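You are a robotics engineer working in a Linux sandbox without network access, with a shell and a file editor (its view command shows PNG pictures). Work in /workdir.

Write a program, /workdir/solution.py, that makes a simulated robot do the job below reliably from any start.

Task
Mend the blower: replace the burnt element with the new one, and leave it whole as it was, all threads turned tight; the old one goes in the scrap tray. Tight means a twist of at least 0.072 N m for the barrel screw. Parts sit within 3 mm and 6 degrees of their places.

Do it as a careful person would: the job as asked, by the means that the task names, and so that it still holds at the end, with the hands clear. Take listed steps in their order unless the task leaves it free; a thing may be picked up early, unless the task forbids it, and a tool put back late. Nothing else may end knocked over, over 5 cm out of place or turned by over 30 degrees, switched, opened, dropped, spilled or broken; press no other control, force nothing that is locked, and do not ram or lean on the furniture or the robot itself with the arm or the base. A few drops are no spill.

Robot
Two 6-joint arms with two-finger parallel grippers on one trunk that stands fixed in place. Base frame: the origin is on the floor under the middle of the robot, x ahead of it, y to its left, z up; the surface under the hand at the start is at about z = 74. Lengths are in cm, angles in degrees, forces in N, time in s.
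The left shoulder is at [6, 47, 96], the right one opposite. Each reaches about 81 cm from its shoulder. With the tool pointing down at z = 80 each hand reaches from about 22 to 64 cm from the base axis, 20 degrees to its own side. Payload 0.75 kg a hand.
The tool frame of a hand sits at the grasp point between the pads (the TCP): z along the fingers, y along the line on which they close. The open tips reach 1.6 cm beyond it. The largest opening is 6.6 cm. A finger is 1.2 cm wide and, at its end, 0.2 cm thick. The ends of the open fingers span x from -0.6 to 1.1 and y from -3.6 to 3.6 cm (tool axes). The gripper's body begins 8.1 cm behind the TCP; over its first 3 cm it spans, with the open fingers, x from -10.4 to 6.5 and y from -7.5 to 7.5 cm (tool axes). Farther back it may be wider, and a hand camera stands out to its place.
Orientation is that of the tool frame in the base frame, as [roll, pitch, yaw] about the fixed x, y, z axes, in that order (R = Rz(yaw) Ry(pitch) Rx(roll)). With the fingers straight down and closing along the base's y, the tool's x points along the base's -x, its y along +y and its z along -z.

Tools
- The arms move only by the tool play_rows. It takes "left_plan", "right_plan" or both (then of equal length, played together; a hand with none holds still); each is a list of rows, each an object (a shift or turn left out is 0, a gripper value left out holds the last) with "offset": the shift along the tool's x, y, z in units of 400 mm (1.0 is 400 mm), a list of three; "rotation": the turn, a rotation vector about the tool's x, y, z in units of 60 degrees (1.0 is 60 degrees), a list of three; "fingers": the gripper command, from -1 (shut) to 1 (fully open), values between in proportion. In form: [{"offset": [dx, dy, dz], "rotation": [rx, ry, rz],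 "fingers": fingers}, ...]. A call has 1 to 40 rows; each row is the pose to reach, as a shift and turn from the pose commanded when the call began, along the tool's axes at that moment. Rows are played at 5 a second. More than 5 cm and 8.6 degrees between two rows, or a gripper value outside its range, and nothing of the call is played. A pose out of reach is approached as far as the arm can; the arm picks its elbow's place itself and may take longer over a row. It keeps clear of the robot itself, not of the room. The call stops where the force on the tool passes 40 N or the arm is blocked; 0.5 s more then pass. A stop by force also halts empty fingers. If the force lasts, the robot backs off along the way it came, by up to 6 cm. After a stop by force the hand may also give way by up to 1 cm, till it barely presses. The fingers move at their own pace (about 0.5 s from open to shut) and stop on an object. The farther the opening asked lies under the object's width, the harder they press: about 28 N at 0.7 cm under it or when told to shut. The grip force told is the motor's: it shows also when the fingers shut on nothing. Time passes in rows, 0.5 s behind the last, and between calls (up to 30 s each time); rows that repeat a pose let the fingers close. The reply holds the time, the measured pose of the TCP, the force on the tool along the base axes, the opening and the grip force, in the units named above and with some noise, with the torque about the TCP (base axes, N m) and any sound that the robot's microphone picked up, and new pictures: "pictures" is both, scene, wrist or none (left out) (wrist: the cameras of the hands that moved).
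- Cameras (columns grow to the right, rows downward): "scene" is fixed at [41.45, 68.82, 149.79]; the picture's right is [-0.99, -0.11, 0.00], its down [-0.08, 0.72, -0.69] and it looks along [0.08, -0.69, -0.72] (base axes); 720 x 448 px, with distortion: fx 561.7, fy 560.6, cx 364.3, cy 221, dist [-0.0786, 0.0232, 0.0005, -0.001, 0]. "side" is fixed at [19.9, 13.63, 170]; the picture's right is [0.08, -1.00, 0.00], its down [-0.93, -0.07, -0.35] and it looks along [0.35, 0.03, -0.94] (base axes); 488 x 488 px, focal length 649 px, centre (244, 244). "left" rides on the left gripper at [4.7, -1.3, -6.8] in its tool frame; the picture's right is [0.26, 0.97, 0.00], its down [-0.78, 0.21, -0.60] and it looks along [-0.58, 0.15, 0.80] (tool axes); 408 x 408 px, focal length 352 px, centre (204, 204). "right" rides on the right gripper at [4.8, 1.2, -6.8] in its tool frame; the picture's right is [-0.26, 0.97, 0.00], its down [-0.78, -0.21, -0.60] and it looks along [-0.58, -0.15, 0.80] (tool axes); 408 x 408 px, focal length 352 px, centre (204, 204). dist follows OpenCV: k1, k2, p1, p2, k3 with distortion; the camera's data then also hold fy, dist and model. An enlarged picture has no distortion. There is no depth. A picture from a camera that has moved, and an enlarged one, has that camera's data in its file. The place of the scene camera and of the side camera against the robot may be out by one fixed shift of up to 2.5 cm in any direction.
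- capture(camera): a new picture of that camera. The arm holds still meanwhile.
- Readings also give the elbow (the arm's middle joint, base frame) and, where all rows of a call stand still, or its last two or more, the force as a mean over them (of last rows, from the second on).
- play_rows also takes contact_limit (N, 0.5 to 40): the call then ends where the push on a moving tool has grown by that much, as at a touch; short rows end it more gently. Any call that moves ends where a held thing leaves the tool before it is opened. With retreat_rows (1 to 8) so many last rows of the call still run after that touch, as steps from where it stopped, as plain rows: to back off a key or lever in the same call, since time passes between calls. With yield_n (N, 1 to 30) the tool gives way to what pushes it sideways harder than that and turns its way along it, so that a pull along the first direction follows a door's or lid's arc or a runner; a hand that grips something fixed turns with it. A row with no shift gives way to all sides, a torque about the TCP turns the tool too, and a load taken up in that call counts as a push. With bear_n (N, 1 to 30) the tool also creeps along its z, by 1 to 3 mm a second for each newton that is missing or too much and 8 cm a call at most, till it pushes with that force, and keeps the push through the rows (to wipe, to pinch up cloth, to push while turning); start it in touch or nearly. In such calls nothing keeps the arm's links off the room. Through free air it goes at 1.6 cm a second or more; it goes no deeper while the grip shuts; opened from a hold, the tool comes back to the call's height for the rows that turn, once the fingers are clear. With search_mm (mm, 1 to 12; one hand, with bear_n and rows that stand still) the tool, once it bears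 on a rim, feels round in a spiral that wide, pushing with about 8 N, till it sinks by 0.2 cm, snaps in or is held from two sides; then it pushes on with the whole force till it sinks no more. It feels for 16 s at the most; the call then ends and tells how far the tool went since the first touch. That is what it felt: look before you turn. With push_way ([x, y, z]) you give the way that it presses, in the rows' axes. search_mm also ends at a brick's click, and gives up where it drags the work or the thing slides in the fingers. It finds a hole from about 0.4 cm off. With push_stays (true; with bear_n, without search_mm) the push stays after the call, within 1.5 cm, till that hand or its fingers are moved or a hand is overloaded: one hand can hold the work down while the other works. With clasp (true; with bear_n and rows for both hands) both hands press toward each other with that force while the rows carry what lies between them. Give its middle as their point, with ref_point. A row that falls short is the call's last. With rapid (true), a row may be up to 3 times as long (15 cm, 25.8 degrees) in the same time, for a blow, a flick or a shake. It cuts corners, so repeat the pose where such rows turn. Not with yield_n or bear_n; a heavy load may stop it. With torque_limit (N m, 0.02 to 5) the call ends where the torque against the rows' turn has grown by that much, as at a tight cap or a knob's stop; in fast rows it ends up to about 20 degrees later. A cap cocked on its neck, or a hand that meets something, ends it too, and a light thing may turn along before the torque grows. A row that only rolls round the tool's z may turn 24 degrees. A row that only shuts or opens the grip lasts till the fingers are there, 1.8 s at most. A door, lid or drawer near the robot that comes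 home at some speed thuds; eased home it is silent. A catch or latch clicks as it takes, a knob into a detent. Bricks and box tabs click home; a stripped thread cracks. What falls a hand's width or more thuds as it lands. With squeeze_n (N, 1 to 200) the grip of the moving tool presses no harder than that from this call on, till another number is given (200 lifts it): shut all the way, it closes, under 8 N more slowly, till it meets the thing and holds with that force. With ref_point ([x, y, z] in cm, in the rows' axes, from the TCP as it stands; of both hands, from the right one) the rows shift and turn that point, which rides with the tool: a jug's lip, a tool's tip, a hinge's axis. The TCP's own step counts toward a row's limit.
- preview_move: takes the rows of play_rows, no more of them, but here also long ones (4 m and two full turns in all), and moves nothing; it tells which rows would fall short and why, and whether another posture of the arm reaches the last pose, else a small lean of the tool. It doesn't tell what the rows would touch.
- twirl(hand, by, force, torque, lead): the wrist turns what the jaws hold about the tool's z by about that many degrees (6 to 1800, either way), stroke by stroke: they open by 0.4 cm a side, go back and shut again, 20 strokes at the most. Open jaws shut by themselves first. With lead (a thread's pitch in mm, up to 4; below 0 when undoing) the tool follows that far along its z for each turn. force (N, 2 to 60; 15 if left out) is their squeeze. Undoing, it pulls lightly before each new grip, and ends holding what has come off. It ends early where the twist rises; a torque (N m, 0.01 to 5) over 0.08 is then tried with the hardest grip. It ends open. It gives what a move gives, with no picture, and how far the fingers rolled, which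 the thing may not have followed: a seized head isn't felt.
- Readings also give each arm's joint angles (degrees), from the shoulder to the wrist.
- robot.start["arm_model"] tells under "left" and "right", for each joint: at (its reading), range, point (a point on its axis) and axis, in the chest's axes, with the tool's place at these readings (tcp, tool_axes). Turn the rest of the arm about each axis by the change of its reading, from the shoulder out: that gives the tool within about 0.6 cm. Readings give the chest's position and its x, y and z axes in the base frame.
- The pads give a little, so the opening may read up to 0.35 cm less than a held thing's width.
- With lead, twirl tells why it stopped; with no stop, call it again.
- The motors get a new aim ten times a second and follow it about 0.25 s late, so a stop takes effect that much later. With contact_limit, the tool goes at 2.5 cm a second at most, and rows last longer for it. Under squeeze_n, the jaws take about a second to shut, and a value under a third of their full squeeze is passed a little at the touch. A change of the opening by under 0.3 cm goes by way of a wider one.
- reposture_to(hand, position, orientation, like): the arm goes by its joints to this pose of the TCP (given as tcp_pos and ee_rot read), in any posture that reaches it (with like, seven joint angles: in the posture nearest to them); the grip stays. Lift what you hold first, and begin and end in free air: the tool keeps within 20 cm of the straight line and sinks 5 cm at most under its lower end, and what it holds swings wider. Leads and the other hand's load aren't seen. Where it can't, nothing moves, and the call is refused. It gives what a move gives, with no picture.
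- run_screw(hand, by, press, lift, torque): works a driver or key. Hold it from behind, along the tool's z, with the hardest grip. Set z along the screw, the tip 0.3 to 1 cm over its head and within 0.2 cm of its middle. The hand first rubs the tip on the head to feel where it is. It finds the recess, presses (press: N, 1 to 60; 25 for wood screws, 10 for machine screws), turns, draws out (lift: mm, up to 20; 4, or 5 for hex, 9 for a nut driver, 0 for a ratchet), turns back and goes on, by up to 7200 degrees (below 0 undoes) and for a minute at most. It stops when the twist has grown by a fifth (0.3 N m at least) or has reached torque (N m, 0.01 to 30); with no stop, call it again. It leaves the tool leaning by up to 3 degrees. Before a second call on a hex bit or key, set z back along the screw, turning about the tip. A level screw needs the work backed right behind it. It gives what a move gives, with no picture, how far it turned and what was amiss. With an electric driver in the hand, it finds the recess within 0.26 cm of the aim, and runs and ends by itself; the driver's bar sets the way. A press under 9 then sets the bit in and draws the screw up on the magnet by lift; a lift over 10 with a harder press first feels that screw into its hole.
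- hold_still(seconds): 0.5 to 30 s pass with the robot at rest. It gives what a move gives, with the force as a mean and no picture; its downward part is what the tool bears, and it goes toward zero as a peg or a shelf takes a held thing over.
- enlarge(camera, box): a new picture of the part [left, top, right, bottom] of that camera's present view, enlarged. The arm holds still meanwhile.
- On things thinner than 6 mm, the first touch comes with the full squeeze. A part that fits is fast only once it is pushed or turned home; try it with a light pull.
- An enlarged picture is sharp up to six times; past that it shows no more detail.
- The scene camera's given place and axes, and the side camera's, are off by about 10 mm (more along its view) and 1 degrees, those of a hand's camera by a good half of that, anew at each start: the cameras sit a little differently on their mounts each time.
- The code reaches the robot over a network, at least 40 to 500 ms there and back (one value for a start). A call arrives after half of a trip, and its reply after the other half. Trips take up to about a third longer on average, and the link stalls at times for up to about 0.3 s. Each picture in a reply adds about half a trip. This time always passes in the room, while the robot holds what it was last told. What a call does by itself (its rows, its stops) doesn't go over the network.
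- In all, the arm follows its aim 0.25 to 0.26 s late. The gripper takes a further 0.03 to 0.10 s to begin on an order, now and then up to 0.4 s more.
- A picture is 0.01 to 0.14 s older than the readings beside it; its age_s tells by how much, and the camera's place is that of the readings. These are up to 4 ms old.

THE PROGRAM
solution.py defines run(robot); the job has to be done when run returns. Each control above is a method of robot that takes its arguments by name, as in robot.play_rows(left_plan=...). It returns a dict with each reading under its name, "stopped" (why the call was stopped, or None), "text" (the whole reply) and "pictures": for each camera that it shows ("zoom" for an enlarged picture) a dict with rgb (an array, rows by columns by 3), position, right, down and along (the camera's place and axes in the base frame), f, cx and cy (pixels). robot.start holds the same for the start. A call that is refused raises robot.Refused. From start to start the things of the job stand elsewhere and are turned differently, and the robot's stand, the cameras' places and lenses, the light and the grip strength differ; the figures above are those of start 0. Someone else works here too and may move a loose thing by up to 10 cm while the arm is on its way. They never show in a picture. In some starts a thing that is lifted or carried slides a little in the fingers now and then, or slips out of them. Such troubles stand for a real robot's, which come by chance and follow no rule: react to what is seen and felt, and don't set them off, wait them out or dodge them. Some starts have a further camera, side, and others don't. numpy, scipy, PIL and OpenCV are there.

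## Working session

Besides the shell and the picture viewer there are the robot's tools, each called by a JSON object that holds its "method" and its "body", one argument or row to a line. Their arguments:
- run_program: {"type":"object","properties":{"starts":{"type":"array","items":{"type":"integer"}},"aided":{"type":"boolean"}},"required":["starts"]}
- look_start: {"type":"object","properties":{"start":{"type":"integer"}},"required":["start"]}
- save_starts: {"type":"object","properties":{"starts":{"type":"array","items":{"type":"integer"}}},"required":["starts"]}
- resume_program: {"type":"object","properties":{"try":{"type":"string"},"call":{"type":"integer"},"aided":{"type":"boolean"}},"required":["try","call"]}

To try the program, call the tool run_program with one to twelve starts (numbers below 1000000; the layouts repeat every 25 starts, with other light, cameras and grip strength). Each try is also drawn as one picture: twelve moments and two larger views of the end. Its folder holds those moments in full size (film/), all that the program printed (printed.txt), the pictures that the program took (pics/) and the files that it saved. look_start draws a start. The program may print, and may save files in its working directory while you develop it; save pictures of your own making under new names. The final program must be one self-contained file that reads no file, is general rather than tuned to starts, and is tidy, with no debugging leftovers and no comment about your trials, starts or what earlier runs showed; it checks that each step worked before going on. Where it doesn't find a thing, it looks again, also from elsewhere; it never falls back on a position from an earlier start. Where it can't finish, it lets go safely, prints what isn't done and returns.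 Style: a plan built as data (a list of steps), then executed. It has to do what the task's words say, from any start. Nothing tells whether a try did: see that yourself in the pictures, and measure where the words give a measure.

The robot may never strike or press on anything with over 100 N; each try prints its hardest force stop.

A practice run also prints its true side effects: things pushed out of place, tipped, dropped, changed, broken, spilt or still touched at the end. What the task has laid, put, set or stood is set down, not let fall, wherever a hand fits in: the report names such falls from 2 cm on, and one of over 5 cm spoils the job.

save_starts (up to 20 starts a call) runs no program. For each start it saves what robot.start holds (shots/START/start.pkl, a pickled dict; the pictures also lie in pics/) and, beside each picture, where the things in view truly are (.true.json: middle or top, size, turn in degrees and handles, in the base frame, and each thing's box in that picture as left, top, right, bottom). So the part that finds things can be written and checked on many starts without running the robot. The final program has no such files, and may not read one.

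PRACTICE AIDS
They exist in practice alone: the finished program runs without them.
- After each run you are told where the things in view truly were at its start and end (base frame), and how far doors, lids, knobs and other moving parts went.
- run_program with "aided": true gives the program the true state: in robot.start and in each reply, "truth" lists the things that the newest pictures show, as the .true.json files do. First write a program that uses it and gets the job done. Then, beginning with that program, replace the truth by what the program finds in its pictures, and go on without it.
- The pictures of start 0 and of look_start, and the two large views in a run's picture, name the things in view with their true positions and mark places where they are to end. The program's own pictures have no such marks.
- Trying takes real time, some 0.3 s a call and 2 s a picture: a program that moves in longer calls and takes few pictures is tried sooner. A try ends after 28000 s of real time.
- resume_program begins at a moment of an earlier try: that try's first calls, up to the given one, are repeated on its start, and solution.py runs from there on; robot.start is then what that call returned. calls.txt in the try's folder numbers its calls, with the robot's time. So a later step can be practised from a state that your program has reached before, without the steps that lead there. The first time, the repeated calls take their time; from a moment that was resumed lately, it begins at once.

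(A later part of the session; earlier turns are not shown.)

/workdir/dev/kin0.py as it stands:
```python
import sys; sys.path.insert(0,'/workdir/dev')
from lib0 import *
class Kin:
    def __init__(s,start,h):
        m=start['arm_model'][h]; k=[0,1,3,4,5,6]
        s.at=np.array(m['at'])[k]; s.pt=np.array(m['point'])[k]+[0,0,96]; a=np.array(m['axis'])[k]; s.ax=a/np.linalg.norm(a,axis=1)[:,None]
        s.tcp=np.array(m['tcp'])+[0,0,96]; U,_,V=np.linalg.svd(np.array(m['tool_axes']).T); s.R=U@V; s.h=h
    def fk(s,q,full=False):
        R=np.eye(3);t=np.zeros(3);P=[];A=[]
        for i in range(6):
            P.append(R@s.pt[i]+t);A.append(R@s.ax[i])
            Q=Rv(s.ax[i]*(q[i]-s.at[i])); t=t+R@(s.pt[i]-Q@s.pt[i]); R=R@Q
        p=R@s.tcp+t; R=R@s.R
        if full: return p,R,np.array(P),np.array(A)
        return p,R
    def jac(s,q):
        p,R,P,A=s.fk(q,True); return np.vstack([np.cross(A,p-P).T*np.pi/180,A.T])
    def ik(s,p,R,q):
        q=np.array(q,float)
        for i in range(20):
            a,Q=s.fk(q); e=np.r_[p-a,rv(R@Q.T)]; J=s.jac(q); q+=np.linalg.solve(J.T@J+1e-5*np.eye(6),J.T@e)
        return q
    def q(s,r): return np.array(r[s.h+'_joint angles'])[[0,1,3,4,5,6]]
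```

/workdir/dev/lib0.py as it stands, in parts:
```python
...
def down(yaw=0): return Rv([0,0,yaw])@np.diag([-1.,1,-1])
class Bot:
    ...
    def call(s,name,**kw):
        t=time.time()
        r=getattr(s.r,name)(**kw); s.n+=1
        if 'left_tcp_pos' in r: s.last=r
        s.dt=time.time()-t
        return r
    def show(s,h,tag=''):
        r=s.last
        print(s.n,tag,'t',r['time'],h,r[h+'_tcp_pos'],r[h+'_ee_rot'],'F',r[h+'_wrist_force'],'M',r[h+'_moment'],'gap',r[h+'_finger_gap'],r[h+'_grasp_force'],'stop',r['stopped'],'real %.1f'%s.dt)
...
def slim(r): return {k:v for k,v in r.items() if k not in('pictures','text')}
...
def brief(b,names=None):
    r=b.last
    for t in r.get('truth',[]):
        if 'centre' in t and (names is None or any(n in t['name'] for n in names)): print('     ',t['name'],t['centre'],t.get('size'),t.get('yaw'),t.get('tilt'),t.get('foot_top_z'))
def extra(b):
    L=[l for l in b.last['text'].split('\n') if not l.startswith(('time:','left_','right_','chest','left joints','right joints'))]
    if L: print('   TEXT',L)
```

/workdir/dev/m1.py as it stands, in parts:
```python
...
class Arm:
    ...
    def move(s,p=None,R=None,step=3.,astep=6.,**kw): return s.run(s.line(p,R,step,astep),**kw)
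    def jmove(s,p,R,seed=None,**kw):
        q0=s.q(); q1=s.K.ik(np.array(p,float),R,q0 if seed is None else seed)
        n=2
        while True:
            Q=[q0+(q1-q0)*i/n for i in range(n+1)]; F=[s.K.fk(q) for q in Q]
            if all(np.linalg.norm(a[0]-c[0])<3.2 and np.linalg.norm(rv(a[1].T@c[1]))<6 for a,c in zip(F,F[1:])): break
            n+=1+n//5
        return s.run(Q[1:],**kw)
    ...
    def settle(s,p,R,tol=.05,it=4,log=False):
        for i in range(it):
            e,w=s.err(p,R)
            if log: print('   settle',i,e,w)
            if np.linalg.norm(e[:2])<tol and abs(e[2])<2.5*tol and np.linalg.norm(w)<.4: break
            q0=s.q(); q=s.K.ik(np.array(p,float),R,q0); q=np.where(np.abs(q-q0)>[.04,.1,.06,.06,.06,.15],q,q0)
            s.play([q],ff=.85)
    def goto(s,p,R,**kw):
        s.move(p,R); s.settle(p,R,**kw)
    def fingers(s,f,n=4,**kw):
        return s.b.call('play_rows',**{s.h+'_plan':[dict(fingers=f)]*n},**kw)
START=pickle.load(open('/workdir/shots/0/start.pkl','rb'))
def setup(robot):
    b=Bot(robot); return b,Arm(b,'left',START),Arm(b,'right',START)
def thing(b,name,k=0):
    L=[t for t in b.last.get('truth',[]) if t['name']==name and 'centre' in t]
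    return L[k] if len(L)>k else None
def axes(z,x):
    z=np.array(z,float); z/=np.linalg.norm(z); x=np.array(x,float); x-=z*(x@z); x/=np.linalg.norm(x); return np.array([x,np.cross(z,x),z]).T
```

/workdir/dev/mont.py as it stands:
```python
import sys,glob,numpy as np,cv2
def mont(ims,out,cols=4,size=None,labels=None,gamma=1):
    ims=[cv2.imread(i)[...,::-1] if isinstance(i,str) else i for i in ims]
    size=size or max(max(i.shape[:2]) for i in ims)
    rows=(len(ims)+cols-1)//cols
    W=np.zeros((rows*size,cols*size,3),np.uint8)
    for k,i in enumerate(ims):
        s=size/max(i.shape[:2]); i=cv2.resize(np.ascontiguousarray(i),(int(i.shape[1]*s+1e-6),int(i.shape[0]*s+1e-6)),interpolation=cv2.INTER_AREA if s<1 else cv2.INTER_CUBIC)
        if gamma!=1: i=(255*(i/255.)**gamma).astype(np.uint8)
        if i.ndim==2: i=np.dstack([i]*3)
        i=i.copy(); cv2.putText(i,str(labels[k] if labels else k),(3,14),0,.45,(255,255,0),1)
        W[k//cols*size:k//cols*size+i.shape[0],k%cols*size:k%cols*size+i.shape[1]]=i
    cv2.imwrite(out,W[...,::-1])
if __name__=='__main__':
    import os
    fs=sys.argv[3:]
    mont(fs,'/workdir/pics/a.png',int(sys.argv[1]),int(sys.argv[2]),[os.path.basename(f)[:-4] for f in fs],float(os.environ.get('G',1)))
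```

{"method": "resume_program", "body": {
  "try": "runs/013_start0",
  "call": 58,
  "aided": true
}}

```text
start 0: the program crashed; ended at 93 s after 5 calls; force stops 0; side effects: bl driver is still touched; bl driver does not stay where it was left; picture: runs/014_start0/film.png
truly, at the start (base frame, cm): steel barrel middle [45.5, 24.0, 88.1], turned -90.0 degrees; heat guard middle [45.5, 24.0, 87.3], turned -90.0 degrees; new element middle [54.9, 2.4, 76.1], turned -71.0 degrees; nozzle middle [45.5, 24.0, 93.5], turned -90.0 degrees; scrap tray top [51.0, -6.0, 75.3], turned -90.0 degrees; cross screwdriver middle [34.0, 0.0, 76.4], turned 90.0 degrees; hand blower middle [49.2, 24.0, 79.8], turned -90.0 degrees; blower kit board middle [44.0, 24.0, 74.9], turned -90.0 degrees; scrap tray middle [51.0, -6.0, 76.3], turned -90.0 degrees
truly, at the end (base frame, cm): ceramic diffuser middle [45.5, 24.0, 90.4], turned -90.0 degrees; steel barrel middle [45.5, 24.0, 88.1], turned -90.0 degrees; heat guard middle [44.3, 56.2, 77.8], turned -91.0 degrees; new element middle [54.9, 2.4, 76.1], turned -71.0 degrees; barrel screw middle [45.5, 27.1, 84.4], turned -90.0 degrees; barrel screw middle [45.5, 20.9, 84.4], turned -90.0 degrees; nozzle middle [52.9, 45.4, 77.1], turned -90.0 degrees; scrap tray top [51.0, -6.0, 75.3], turned -90.0 degrees; cross screwdriver middle [35.2, 6.9, 92.0], turned -125.0 degrees; hand blower middle [49.2, 24.0, 79.8], turned -90.0 degrees; blower kit board middle [44.0, 24.0, 74.9], turned -90.0 degrees; scrap tray middle [51.0, -6.0, 76.3], turned -90.0 degrees
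   settle 0 [-1.86  1.07 -1.07] [11.23 -9.17  1.92]
Traceback (most recent call last):
  File "solution.py", line 8, in run
    R.jmove([33,-3,101],axes(az+[0,0,-1],[0,0,1])); R.jmove(H,G); R.settle(H,G,log=True); print(b.last['right_joint angles'])
                                                                  ~~~~~~~~^^^^^^^^^^^^^^
  File "/workdir/dev/m1.py", line 54, in settle
    s.play([q],ff=.85)
    ~~~~~~^^^^^^^^^^^^
  File "/workdir/dev/m1.py", line 19, in play
    r=s.b.call('play_rows',**{s.h+'_plan':rows},**kw)
  File "/workdir/dev/lib0.py", line 15, in call
    r=getattr(s.r,name)(**kw); s.n+=1
Refused: row 1 steps farther than a row can; nothing moved
```

```bash
cd /workdir; cat > /tmp/t.py <<'EOF'
import sys; sys.path.insert(0,'/workdir/dev')
from m1 import *
KR=Kin(START,'right');KL=Kin(START,'left')
H=np.array([33.5,8,95.]); az=np.array([27.5,55,0]); az=az/np.linalg.norm(az)
print(KR.ik(H,axes(az,[0,0,-1]),[60,20,90,0,-30,0]))
print(KR.ik(H,axes(az+[0,0,-.2],[0,0,-1]),[60,20,90,0,-30,0]))
print(KR.ik([34,-3.2,77],axes([0,0,-1],[0,1,0]),[60,20,90,0,90,140]))
for x in (az,-az,[-az[1],az[0],0]): print(KL.ik(H+[0,0,5],axes([0,0,-1],x),[60,20,90,0,90,0]))
EOF
python3 /tmp/t.py
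```

```text
[ 63.43  34.   104.68  -0.01 -48.63  -0.04]
[ 63.43  29.26 103.42  -0.01 -31.32  -0.03]
[ 57.41  47.12  73.04   0.03  59.8  147.36]
[ 54.82  24.23  67.56  -0.04  88.23 -61.79]
[ 54.81  24.21  67.59   0.05  88.18 118.2 ]
[54.81 24.23 67.56  0.02 88.25 28.2 ]
```

```bash
cd /workdir; cat > solution.py <<'EOF'
import sys,os; sys.path.insert(0,'/workdir/dev')
from m1 import *
def run(robot):
    b,L,R=setup(robot)
    L.move([36,30,110],down(0))
    G=axes([0,0,-1],[0,1,0])
    R.jmove([34,-3,92],G,seed=[60,20,90,0,90,140]); b.call('capture',camera='right')
    R.goto([34,-2.6,80],G); b.call('capture',camera='right')
    R.move([34,-2.6,76.7],G,step=1); b.show('right')
    R.fingers(-1,5,squeeze_n=200,pictures='wrist'); b.show('right'); brief(b,['driver'])
    R.move([34,-2.6,97],G)
    H=np.array([33.5,8,95.]); az=np.array([27.5,55,0]); az=az/np.linalg.norm(az)
    G=axes(az,[0,0,-1])
    R.jmove(H,G,seed=[63,34,104,0,-48,0]); R.settle(H,G,log=True); print(b.last['right_joint angles'])
    R.fingers(-1,1,pictures='both'); print(thing(b,'cross screwdriver'))
    Q=axes([0,0,-1],az)
    L.move([33.5,14,108],Q); L.goto(H+[0,0,11],Q); L.fingers(1,1,pictures='both')
EOF
```

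```text
(no output)
```

{"method": "resume_program", "body": {
  "try": "runs/008_start0",
  "call": 40,
  "aided": true
}}

```text
start 0: the program ran to its end; ended at 99 s after 26 calls; force stops 0; side effects: bl driver is still touched; picture: runs/015_start0/film.png
truly, at the start (base frame, cm): steel barrel middle [45.5, 24.0, 88.1], turned -90.0 degrees; heat guard middle [45.5, 24.0, 87.3], turned -90.0 degrees; new element middle [54.9, 2.4, 76.1], turned -71.0 degrees; nozzle middle [45.5, 24.0, 93.5], turned -90.0 degrees; scrap tray top [51.0, -6.0, 75.3], turned -90.0 degrees; cross screwdriver middle [34.0, 0.0, 76.4], turned 90.0 degrees; hand blower middle [49.2, 24.0, 79.8], turned -90.0 degrees; blower kit board middle [44.0, 24.0, 74.9], turned -90.0 degrees; scrap tray middle [51.0, -6.0, 76.3], turned -90.0 degrees
truly, at the end (base frame, cm): ceramic diffuser middle [45.5, 24.0, 90.4], turned -90.0 degrees; steel barrel middle [45.5, 24.0, 88.1], turned -90.0 degrees; new element middle [54.9, 2.4, 76.1], turned -71.0 degrees; barrel screw middle [45.5, 27.1, 84.4], turned -90.0 degrees; barrel screw middle [45.5, 20.9, 84.4], turned -90.0 degrees; nozzle middle [52.9, 45.4, 77.1], turned -90.0 degrees; scrap tray top [51.0, -6.0, 75.3], turned -90.0 degrees; cross screwdriver middle [33.6, 8.6, 91.8], turned -122.0 degrees; hand blower middle [49.2, 24.0, 79.8], turned -90.0 degrees; blower kit board middle [44.0, 24.0, 74.9], turned -90.0 degrees; scrap tray middle [51.0, -6.0, 76.3], turned -90.0 degrees
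10  t 72.8 right [33.93, -2.59, 76.67] [179.8, 0.0, 90.0] F [0.7, 0.0, 3.6] M [-0.18, 0.22, -0.03] gap 6.6 0.1 stop None real 1.2
11  t 74.8 right [33.92, -2.57, 76.66] [179.8, 0.0, 89.9] F [0.1, -0.9, 4.3] M [-0.08, 0.1, -0.02] gap 2.68 27.5 stop None real 4.8
      cross screwdriver [34.0, 0.0, 76.4] [20.4, 3.4, 3.1] 90.0 0 [74.9, 78.0]
   settle 0 [-0.12 -0.06 -0.26] [-0.07 -0.07  0.03]
   settle 1 [-0.01 -0.04 -0.45] [-0.74  0.29  0.03]
   settle 2 [ 0.18 -0.05 -0.06] [-0.1   0.03 -0.07]
   settle 3 [-0.14  0.12  0.19] [ 0.6  -0.07  0.13]
[63.5, 34.0, 0.0, 104.8, 0.3, -49.2, -0.2]
{'name': 'cross screwdriver', 'centre': [33.6, 8.5, 91.8], 'size': [20.4, 3.4, 3.1], 'yaw': -121.0, 'tilt': 88, 'foot_top_z': [81.5, 102.1], 'handles': [[33.8, 8.8, 97.4]]}
```

```bash
cd /workdir; P=runs/015_start0/pics; ls $P/*.png; python3 dev/mont.py 3 460 $(ls $P/*.png | tail -9 | head -9)
```

```text
runs/015_start0/pics/053_left.png
runs/015_start0/pics/053_scene.png
runs/015_start0/pics/057_right.png
runs/015_start0/pics/063_right.png
runs/015_start0/pics/066_right.png
runs/015_start0/pics/076_right.png
runs/015_start0/pics/076_scene.png
runs/015_start0/pics/084_left.png
runs/015_start0/pics/084_scene.png
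```

View /workdir/pics/a.png

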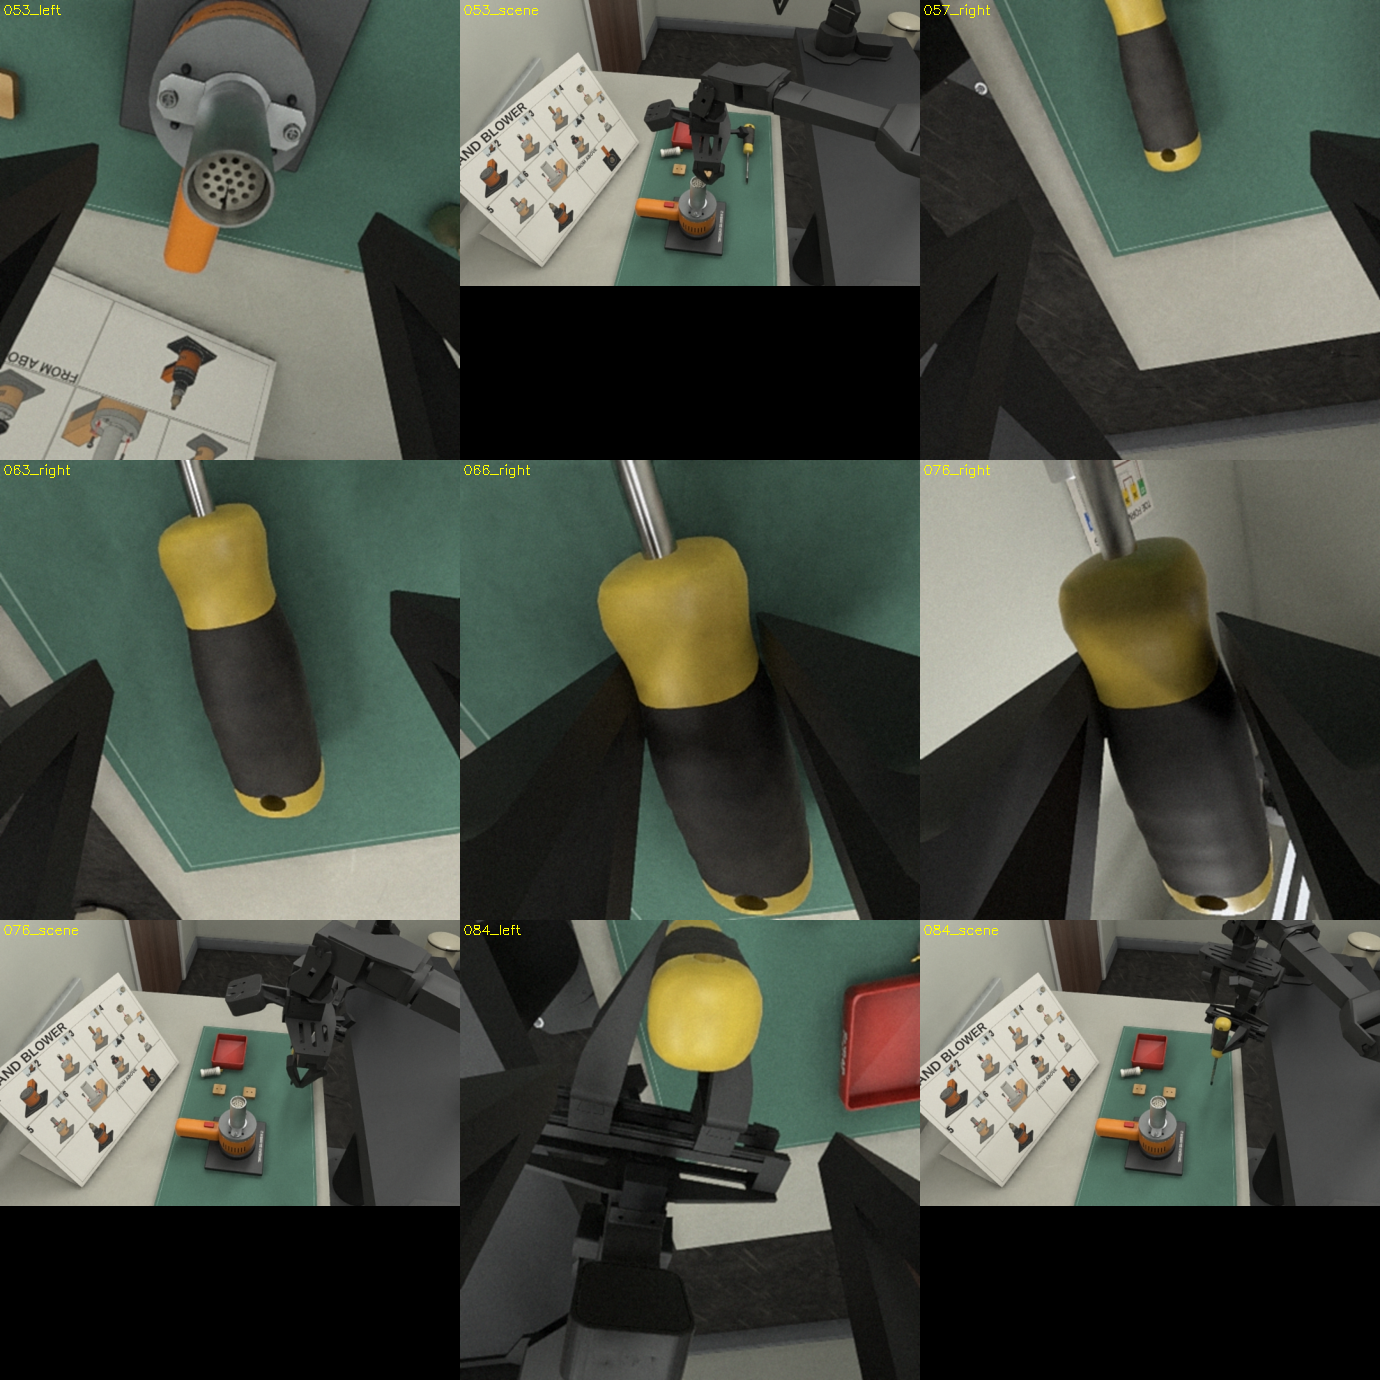

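```bash
cd /workdir; tail -1 runs/015_start0/calls.txt; cat > solution.py <<'EOF'
import sys,os; sys.path.insert(0,'/workdir/dev')
from m1 import *
def drv(b):
    t=thing(b,'cross screwdriver'); c=np.array(t['centre']); h=np.array(t['handles'][0]); d=(c-h)/np.linalg.norm(c-h)
    print('   drv',c,h,t['yaw'],t['tilt'],t['foot_top_z'],'tip',c+10.2*d)
    return c,d
def run(robot):
    b,L,R=setup(robot)
    H=np.array([33.5,8,95.]); az=np.array([27.5,55,0]); az=az/np.linalg.norm(az)
    Q=axes([0,0,-1],az)
    L.goto([33.9,8.9,103],Q); b.call('capture',camera='left')
    L.move([33.8,8.8,97.9],Q,step=1.5,pictures='both'); b.show('left'); drv(b)
    L.fingers(-1,5,squeeze_n=200,pictures='both'); b.show('left'); drv(b)
    R.fingers(1,3,pictures='both'); b.show('left'); drv(b); extra(b)
    R.move(H-9*az,pictures='both'); drv(b); b.call('capture',camera='left')
    R.jmove([30,-25,105],down(0),seed=[40,0,90,0,90,40])
    L.move([35,27.1,110],down(0)); L.goto([45.5,27.3,106],down(0)); L.fingers(-1,1,pictures='both'); b.show('left'); drv(b)
    L.goto([45.5,27.3,102.5],down(0)); L.fingers(-1,1,pictures='both'); b.show('left'); drv(b)
    b.call('enlarge',camera='left',box=[150,0,280,130])
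EOF
```

```text
66 98.5 s play_rows
```

{"method": "resume_program", "body": {
  "try": "runs/015_start0",
  "call": 66,
  "aided": true
}}

```text
start 0: the program ran to its end; ended at 129 s after 25 calls; force stops 0; side effects: bl driver is still touched; picture: runs/016_start0/film.png
truly, at the start (base frame, cm): steel barrel middle [45.5, 24.0, 88.1], turned -90.0 degrees; heat guard middle [45.5, 24.0, 87.3], turned -90.0 degrees; new element middle [54.9, 2.4, 76.1], turned -71.0 degrees; nozzle middle [45.5, 24.0, 93.5], turned -90.0 degrees; scrap tray top [51.0, -6.0, 75.3], turned -90.0 degrees; cross screwdriver middle [34.0, 0.0, 76.4], turned 90.0 degrees; hand blower middle [49.2, 24.0, 79.8], turned -90.0 degrees; blower kit board middle [44.0, 24.0, 74.9], turned -90.0 degrees; scrap tray middle [51.0, -6.0, 76.3], turned -90.0 degrees
truly, at the end (base frame, cm): mica sleeve middle [45.5, 24.0, 87.3], turned -90.0 degrees; ceramic diffuser middle [45.5, 24.0, 90.4], turned -90.0 degrees; steel barrel middle [45.5, 24.0, 88.1], turned -90.0 degrees; new element middle [54.9, 2.4, 76.1], turned -71.0 degrees; barrel screw middle [45.5, 27.1, 84.4], turned -90.0 degrees; barrel screw middle [45.5, 20.9, 84.4], turned -90.0 degrees; nozzle middle [52.9, 45.4, 77.1], turned -90.0 degrees; burnt element middle [45.5, 24.0, 86.6], turned -90.0 degrees; scrap tray top [51.0, -6.0, 75.3], turned -90.0 degrees; cross screwdriver middle [45.0, 26.7, 96.4], turned -52.0 degrees; hand blower middle [49.2, 24.0, 79.8], turned -90.0 degrees; blower kit board middle [44.0, 24.0, 74.9], turned -90.0 degrees; scrap tray middle [51.0, -6.0, 76.3], turned -90.0 degrees; blower leaflet middle [80.6, 15.7, 87.3], turned -108.0 degrees
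6  t 103.4 left [33.93, 8.72, 98.01] [179.6, 0.3, 63.7] F [0.2, -0.5, 3.2] M [0.23, 0.12, -0.02] gap 6.55 0.1 stop None real 3.1
   drv [33.6  8.6 91.8] [33.8  8.8 97.4] -122.0 88 [81.5, 102.0] tip [33.24  8.24 81.61]
7  t 105.3 left [33.92, 8.7, 97.87] [179.5, 0.2, 63.8] F [1.5, -0.9, 3.4] M [0.17, 0.2, 0.02] gap 3.22 28.2 stop None real 3.8
   drv [33.8  8.5 91.7] [33.9  8.7 97.4] -124.0 88 [81.5, 102.0] tip [33.62  8.14 81.51]
8  t 106.7 left [33.84, 8.67, 97.85] [179.5, 0.1, 63.6] F [-0.2, -1.1, 2.9] M [0.15, 0.2, 0.03] gap 3.22 27.6 stop None real 2.7
   drv [33.7  8.5 91.7] [33.9  8.7 97.3] -125.0 88 [81.4, 101.9] tip [33.34  8.14 81.51]
   drv [33.7  8.5 91.6] [33.8  8.7 97.3] -127.0 88 [81.4, 101.9] tip [33.52  8.14 81.41]
18  t 123.3 left [45.59, 27.3, 106.11] [-179.7, 0.3, -179.9] F [14.1, -6.7, 4.7] M [0.16, 0.19, 0.0] gap 3.22 27.7 stop None real 1.8
   drv [ 45.1  26.6 100. ] [ 44.7  27.  105.6] -53.0 87 [89.6, 110.3] tip [45.82 25.88 89.85]
24  t 128.5 left [45.48, 27.35, 102.5] [179.8, 0.1, 180.0] F [1.4, -2.4, -5.8] M [-0.17, -0.23, 0.02] gap 3.22 27.7 stop None real 1.7
   drv [45.  26.7 96.4] [ 44.6  27.  102. ] -52.0 87 [86.0, 106.7] tip [45.73 26.16 86.24]
```

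```bash
cd /workdir; P=runs/016_start0/pics; python3 dev/mont.py 4 408 $(ls $P/*left.png $P/*zoom.png| tail -8)
```

```text
(no output)
```

View /workdir/pics/a.png

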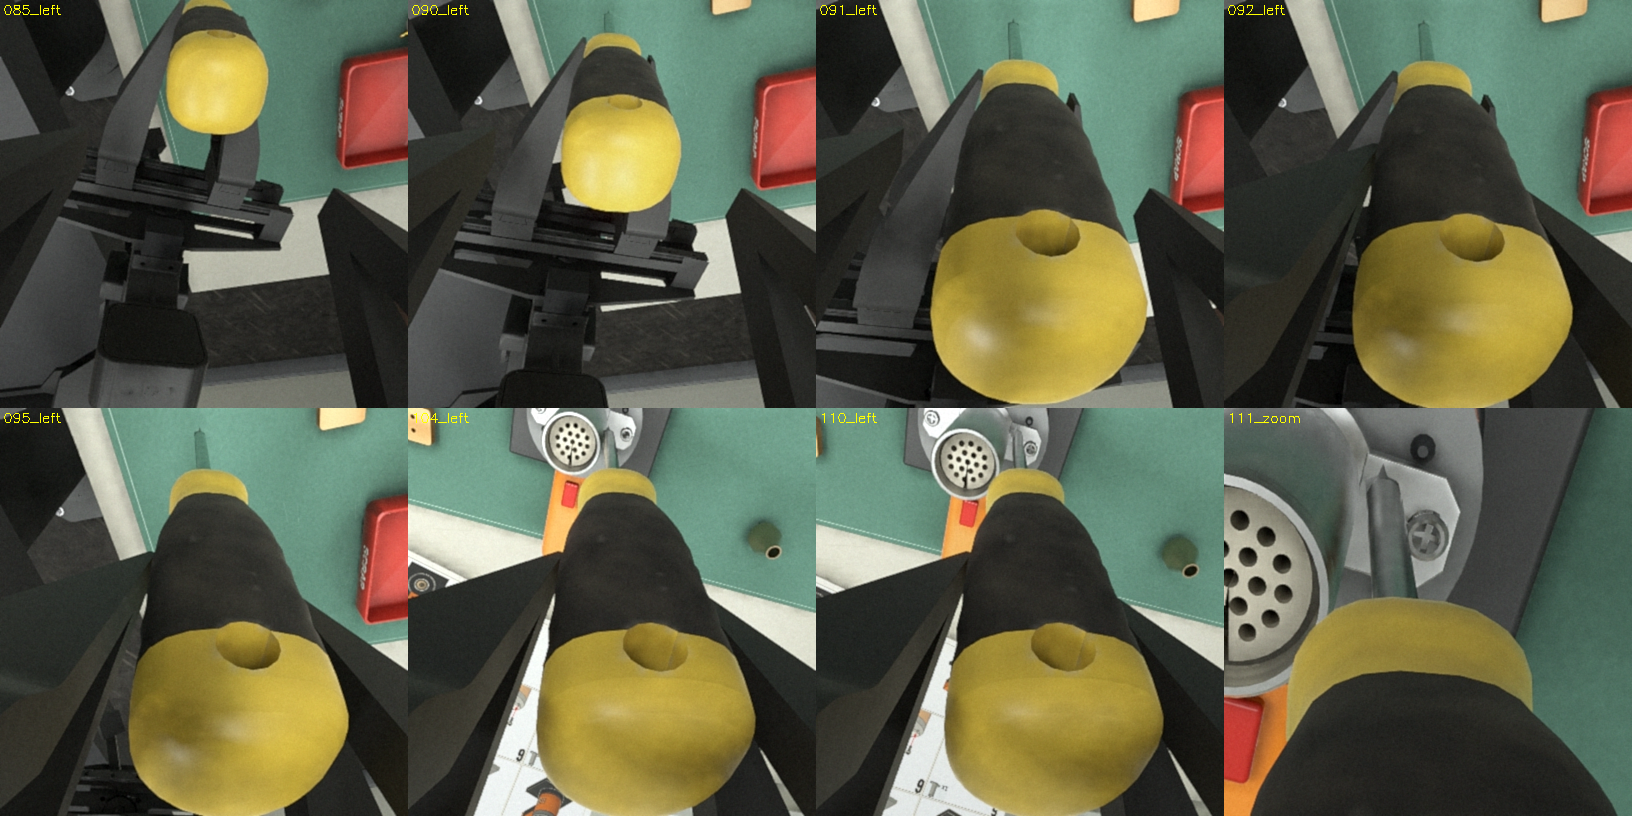

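```bash
cd /workdir; tail -1 runs/016_start0/calls.txt; cat >> dev/m1.py <<'EOF'
def drv(b):
    t=thing(b,'cross screwdriver'); c=np.array(t['centre']); h=np.array(t['handles'][0]); d=(c-h)/np.linalg.norm(c-h)
    print('   drv',c,h,t['yaw'],t['tilt'],t['foot_top_z'],'tip',c+10.2*d)
    return c,d
def campose(h,C,look,up=(0,0,1)):
    """tool pose that puts the wrist camera at C looking at look, picture's up toward up"""
    p=START['pictures'][h]; c=Cam(p); t,R=np.array(START[h+'_tcp_pos']),Rm(START[h+'_ee_rot'])
    Ct=R.T@(c.C-t); Rt=R.T@c.R
    z=np.array(look,float)-C; z/=np.linalg.norm(z); x=np.cross(-np.array(up,float),z); x/=np.linalg.norm(x); Rc=np.array([x,np.cross(z,x),z]).T
    Rtool=Rc@Rt.T; return np.array(C)-Rtool@Ct,Rtool
EOF
cat > solution.py <<'EOF'
import sys,os; sys.path.insert(0,'/workdir/dev')
from m1 import *
def run(robot):
    b,L,R=setup(robot)
    L.move([45.5,27.3,110],down(0)); L.move([33,27.3,110],down(0)); L.goto([33,8,106],down(0))
    p,G=campose('right',np.array([24,-12,98.]),[33,8,98],(0,0,-1)); print(p,R.K.ik(p,G,[60,0,90,0,30,0]))
    R.jmove(p,G,seed=[60,0,90,0,30,0]); D=[]
    for a in (90,0,-90,-180):
        L.goto([33,8,106],down(a)); r=R.fingers(1,1,pictures='wrist'); drv(b); D.append((slim(r),r['pictures']['right']))
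    pickle.dump(D,open('drv.pkl','wb'))
EOF
```

```text
91 128.7 s enlarge
```

{"method": "resume_program", "body": {
  "try": "runs/016_start0",
  "call": 91,
  "aided": true
}}

```text
start 0: the program ran to its end; ended at 170 s after 28 calls; force stops 0; side effects: bl driver is still touched; picture: runs/017_start0/film.png
truly, at the start (base frame, cm): steel barrel middle [45.5, 24.0, 88.1], turned -90.0 degrees; heat guard middle [45.5, 24.0, 87.3], turned -90.0 degrees; new element middle [54.9, 2.4, 76.1], turned -71.0 degrees; nozzle middle [45.5, 24.0, 93.5], turned -90.0 degrees; scrap tray top [51.0, -6.0, 75.3], turned -90.0 degrees; cross screwdriver middle [34.0, 0.0, 76.4], turned 90.0 degrees; hand blower middle [49.2, 24.0, 79.8], turned -90.0 degrees; blower kit board middle [44.0, 24.0, 74.9], turned -90.0 degrees; scrap tray middle [51.0, -6.0, 76.3], turned -90.0 degrees
truly, at the end (base frame, cm): mica sleeve middle [45.5, 24.0, 87.3], turned -90.0 degrees; ceramic diffuser middle [45.5, 24.0, 90.4], turned -90.0 degrees; steel barrel middle [45.5, 24.0, 88.1], turned -90.0 degrees; heat guard middle [44.3, 56.2, 77.8], turned -91.0 degrees; new element middle [54.9, 2.4, 76.1], turned -71.0 degrees; barrel screw middle [45.5, 27.1, 84.4], turned -90.0 degrees; barrel screw middle [45.5, 20.9, 84.4], turned -90.0 degrees; nozzle middle [52.9, 45.4, 77.1], turned -90.0 degrees; burnt element middle [45.5, 24.0, 86.6], turned -90.0 degrees; scrap tray top [51.0, -6.0, 75.3], turned -90.0 degrees; cross screwdriver middle [33.5, 7.4, 99.6], turned 70.0 degrees; scrap tray middle [51.0, -6.0, 76.3], turned -90.0 degrees; hand blower middle [49.2, 24.0, 79.8], turned -90.0 degrees; blower kit board middle [44.0, 24.0,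 74.9], turned -90.0 degrees
[27.33 -4.3  97.92] [ 62.32   0.85 121.47  31.16   5.22 -48.07]
   drv [33.1  6.5 99.8] [ 32.7   6.6 105.5] -17.0 91 [89.5, 110.2] tip [33.81  6.32 89.63]
   drv [32.   6.7 99.9] [ 31.8   7.2 105.5] -66.0 88 [89.6, 110.3] tip [32.36  5.79 89.75]
   drv [32.6  7.9 99.8] [ 32.7   8.2 105.4] -116.0 87 [89.5, 110.1] tip [32.42  7.35 89.62]
   drv [33.5  7.4 99.6] [ 33.5   7.3 105.3] 70.0 90 [89.4, 109.8] tip [33.5   7.58 89.4 ]
```

```bash
cd /workdir; P=runs/017_start0/pics; python3 dev/mont.py 4 408 $(ls $P/*right.png| tail -4)
```

```text
(no output)
```

View /workdir/pics/a.png

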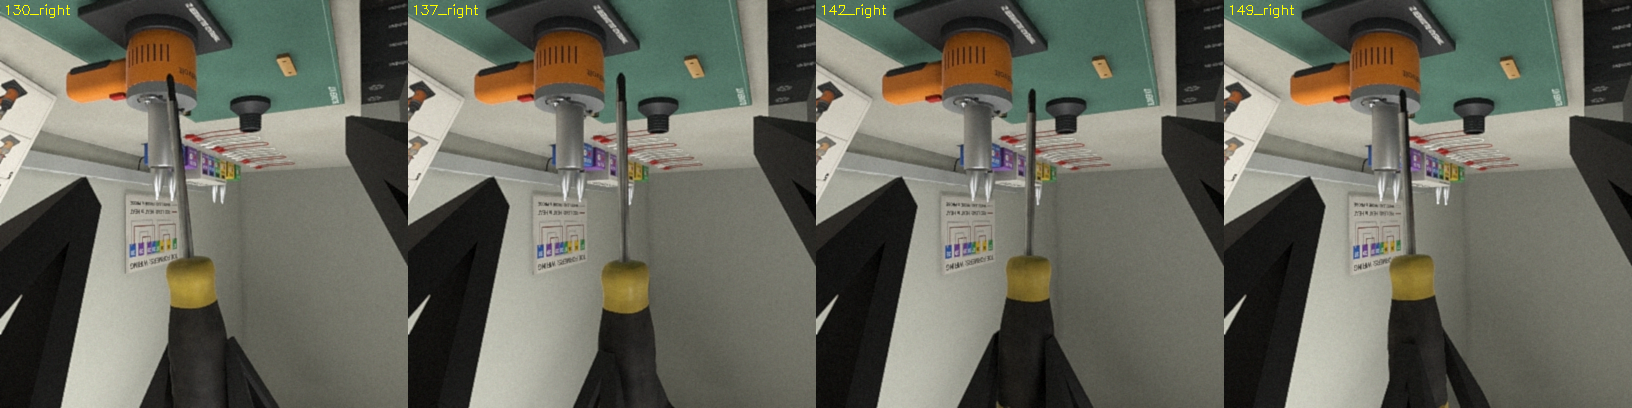

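```bash
cd /workdir; cat > solution.py <<'EOF'
import sys,os; sys.path.insert(0,'/workdir/dev')
from m1 import *
def run(robot):
    b,L,R=setup(robot)
    G=Rv([3,-1,0])@down(0)
    L.goto([46.6,27.9,102.3],G); b.show('left')
    b.call('enlarge',camera='left',box=[160,0,240,80])
    b.call('enlarge',camera='scene',box=[340,280,420,330])
    b.call('capture',camera='side')
EOF
```

```text
(no output)
```

{"method": "resume_program", "body": {
  "try": "runs/016_start0",
  "call": 91,
  "aided": true
}}

```text
start 0: the program ran to its end; ended at 133 s after 8 calls; force stops 0; side effects: bl driver is still touched; picture: runs/018_start0/film.png
truly, at the start (base frame, cm): steel barrel middle [45.5, 24.0, 88.1], turned -90.0 degrees; heat guard middle [45.5, 24.0, 87.3], turned -90.0 degrees; new element middle [54.9, 2.4, 76.1], turned -71.0 degrees; nozzle middle [45.5, 24.0, 93.5], turned -90.0 degrees; scrap tray top [51.0, -6.0, 75.3], turned -90.0 degrees; cross screwdriver middle [34.0, 0.0, 76.4], turned 90.0 degrees; hand blower middle [49.2, 24.0, 79.8], turned -90.0 degrees; blower kit board middle [44.0, 24.0, 74.9], turned -90.0 degrees; scrap tray middle [51.0, -6.0, 76.3], turned -90.0 degrees
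truly, at the end (base frame, cm): ceramic diffuser middle [45.5, 24.0, 90.4], turned -90.0 degrees; steel barrel middle [45.5, 24.0, 88.1], turned -90.0 degrees; new element middle [54.9, 2.4, 76.1], turned -71.0 degrees; barrel screw middle [45.5, 27.1, 84.4], turned -90.0 degrees; barrel screw middle [45.5, 20.9, 84.4], turned -90.0 degrees; nozzle middle [52.9, 45.4, 77.1], turned -90.0 degrees; scrap tray top [51.0, -6.0, 75.3], turned -90.0 degrees; cross screwdriver middle [46.3, 27.5, 96.2], turned -11.0 degrees; hand blower middle [49.2, 24.0, 79.8], turned -90.0 degrees; blower kit board middle [44.0, 24.0, 74.9], turned -90.0 degrees; blower leaflet middle [80.6, 15.7, 87.3], turned -108.0 degrees; scrap tray middle [51.0, -6.0, 76.3], turned -90.0 degrees
5  t 132.9 left [46.68, 27.91, 102.32] [177.0, 1.1, -179.9] F [4.7, -1.3, -4.0] M [-0.12, -0.22, -0.04] gap 3.22 28.2 stop None real 0.5
```

```bash
cd /workdir; P=$(ls -d runs/*|tail -1)/pics; python3 dev/mont.py 3 500 $(ls $P/*.png| tail -3)
```

```text
(no output)
```

View /workdir/pics/a.png

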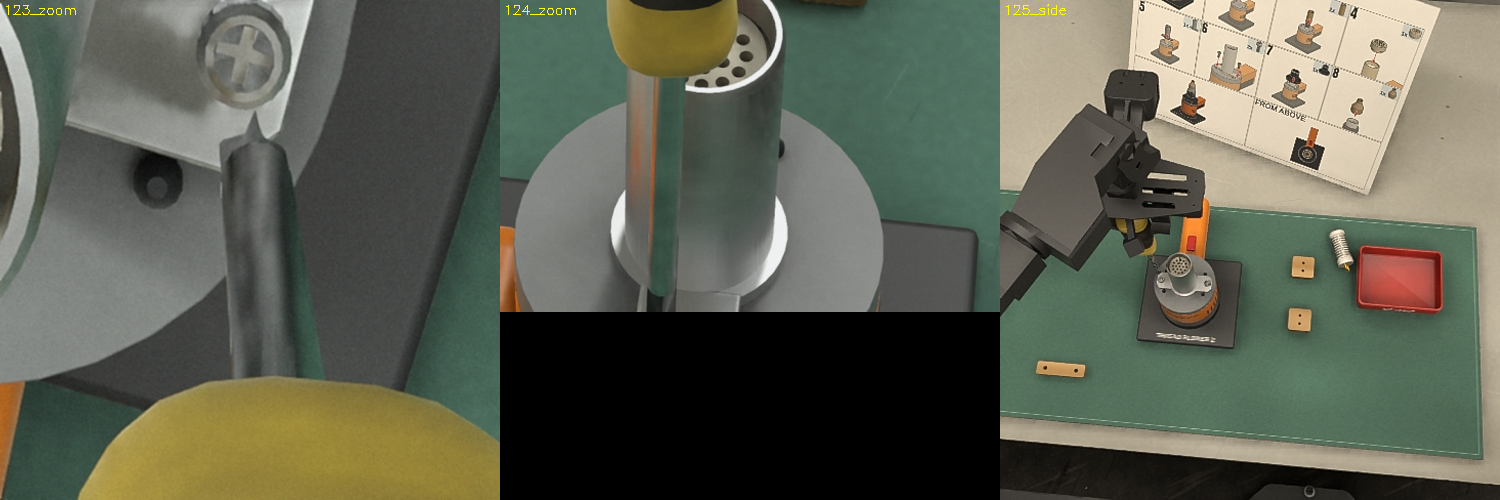

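```bash
cd /workdir; cat > solution.py <<'EOF'
import sys,os; sys.path.insert(0,'/workdir/dev')
from m1 import *
def run(robot):
    b,L,R=setup(robot)
    G=Rv([3,-1,0])@down(0)
    L.goto([46.25,27.69,102.1],G); b.show('left')
    b.call('enlarge',camera='left',box=[160,0,240,80])
    for i in range(3):
        r=b.call('run_screw',hand='left',by=-720,press=10,lift=4); b.show('left'); extra(b); print({k:v for k,v in r.items() if not k.startswith(('left','right','text','chest','truth'))})
        L.fingers(-1,1,pictures='both'); brief(b,['screw'])
        b.call('enlarge',camera='left',box=[160,0,240,80])
EOF
```

```text
(no output)
```

{"method": "resume_program", "body": {
  "try": "runs/018_start0",
  "call": 99,
  "aided": true
}}

```text
start 0: the program ran to its end; ended at 210 s after 15 calls; force stops 0; side effects: bl driver is still touched; picture: runs/019_start0/film.png
truly, at the start (base frame, cm): steel barrel middle [45.5, 24.0, 88.1], turned -90.0 degrees; heat guard middle [45.5, 24.0, 87.3], turned -90.0 degrees; new element middle [54.9, 2.4, 76.1], turned -71.0 degrees; nozzle middle [45.5, 24.0, 93.5], turned -90.0 degrees; scrap tray top [51.0, -6.0, 75.3], turned -90.0 degrees; cross screwdriver middle [34.0, 0.0, 76.4], turned 90.0 degrees; hand blower middle [49.2, 24.0, 79.8], turned -90.0 degrees; blower kit board middle [44.0, 24.0, 74.9], turned -90.0 degrees; scrap tray middle [51.0, -6.0, 76.3], turned -90.0 degrees
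truly, at the end (base frame, cm): ceramic diffuser middle [45.5, 24.0, 90.4], turned -90.0 degrees; steel barrel middle [45.5, 24.0, 88.1], turned -90.0 degrees; new element middle [54.9, 2.4, 76.1], turned -71.0 degrees; barrel screw middle [45.5, 27.1, 84.4], turned -90.0 degrees; barrel screw middle [45.5, 20.9, 84.4], turned -90.0 degrees; scrap tray top [51.0, -6.0, 75.3], turned -90.0 degrees; cross screwdriver middle [39.0, 25.4, 91.3], turned -45.0 degrees; hand blower middle [49.2, 24.0, 79.8], turned -90.0 degrees; blower kit board middle [44.0, 24.0, 74.9], turned -90.0 degrees; scrap tray middle [51.0, -6.0, 76.3], turned -90.0 degrees
5  t 137.3 left [46.17, 27.82, 102.2] [176.7, 0.9, -179.9] F [1.3, 0.8, -5.6] M [-0.16, -0.15, -0.02] gap 3.22 28.4 stop None real 0.6
7  t 164.4 left [43.5, 30.06, 101.49] [-142.3, 29.2, 97.3] F [-3.8, -0.4, -4.9] M [0.07, -0.27, 0.11] gap 3.2 28.0 stop the bit has slid off the head real 19.0
   TEXT ['turned: 0.0', 'stopped: the bit has slid off the head']
{'stopped': 'the bit has slid off the head', 'time': 164.4, 'turned': 0.0, 'pictures': {}}
      barrel screw [45.5, 27.1, 84.4] [0.9, 0.9, 1.6] -90.0 0 [83.6, 85.2]
      barrel screw [45.5, 20.9, 84.4] [0.9, 0.9, 1.6] -90.0 0 [83.6, 85.2]
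      cross screwdriver [40.0, 28.1, 96.0] [20.4, 3.4, 3.1] -144.0 65 [86.6, 105.4]
10  t 186.7 left [37.69, 28.17, 97.3] [-174.6, 37.2, 103.5] F [-7.9, 0.7, -3.0] M [-0.03, -0.19, 0.22] gap 3.2 28.0 stop the bit has slid off the head real 13.6
   TEXT ['turned: 0.0', 'stopped: the bit has slid off the head']
{'stopped': 'the bit has slid off the head', 'time': 186.7, 'turned': 0.0, 'pictures': {}}
      barrel screw [45.5, 27.1, 84.4] [0.9, 0.9, 1.6] -90.0 0 [83.6, 85.2]
      barrel screw [45.5, 20.9, 84.4] [0.9, 0.9, 1.6] -90.0 0 [83.6, 85.2]
      cross screwdriver [38.1, 25.7, 91.5] [20.4, 3.4, 3.1] -80.0 60 [81.9, 101.1]
13  t 209.2 left [35.73, 28.61, 95.35] [146.1, 66.0, 94.1] F [0.9, 0.2, -8.5] M [-0.22, -0.1, -0.09] gap 3.2 28.7 stop the bit has slid off the head real 14.8
   TEXT ['turned: 0.0', 'stopped: the bit has slid off the head']
{'stopped': 'the bit has slid off the head', 'time': 209.2, 'turned': 0.0, 'pictures': {}}
      barrel screw [45.5, 27.1, 84.4] [0.9, 0.9, 1.6] -90.0 0 [83.6, 85.2]
      barrel screw [45.5, 20.9, 84.4] [0.9, 0.9, 1.6] -90.0 0 [83.6, 85.2]
      cross screwdriver [39.0, 25.4, 91.3] [20.4, 3.4, 3.1] -45.0 34 [84.7, 97.9]
```

```bash
cd /workdir; P=$(ls -d runs/*|tail -1)/pics; python3 dev/mont.py 4 400 $(ls $P/*zoom.png| tail -4)
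```

```text
(no output)
```

View /workdir/pics/a.png

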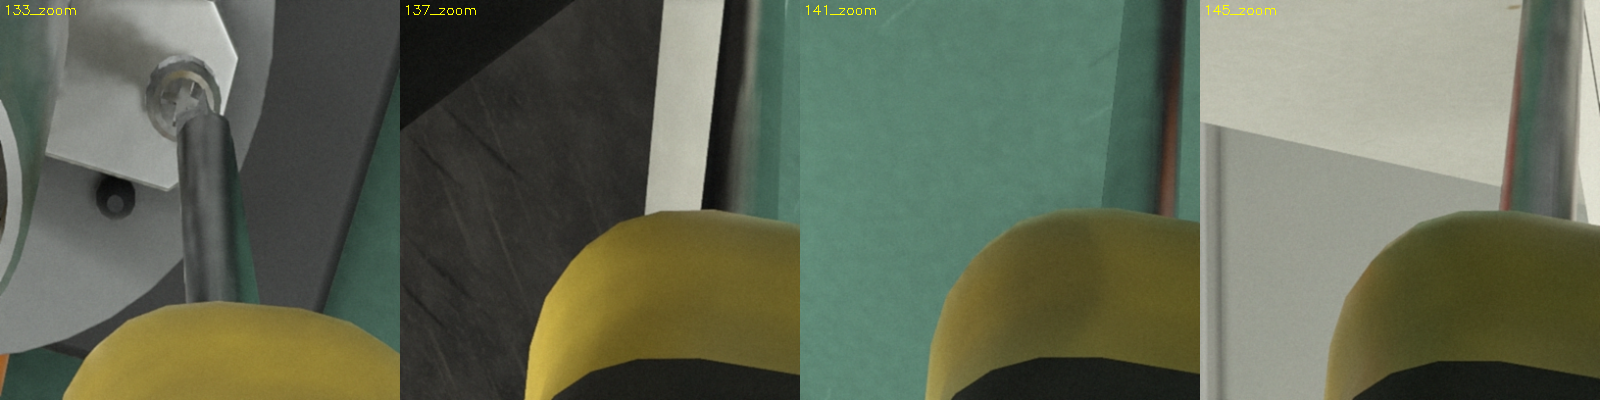

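```bash
cd /workdir; ls runs/019_start0/film; tail -12 runs/019_start0/calls.txt; python3 dev/mont.py 4 400 $(ls runs/019_start0/film/*.png | tail -8)
```

```text
00_129s.png
01_136s.png
02_136s.png
03_164s.png
04_165s.png
05_187s.png
06_187s.png
07_187s.png
08_209s.png
09_210s.png
10_210s.png
11_210s.png
103 136.4 s play_rows
104 137.3 s play_rows
105 137.4 s enlarge
106 164.4 s run_screw
107 165.1 s play_rows
108 165.4 s enlarge
109 186.7 s run_screw
110 187.5 s play_rows
111 187.6 s enlarge
112 209.2 s run_screw
113 210.0 s play_rows
114 210.1 s enlarge
```

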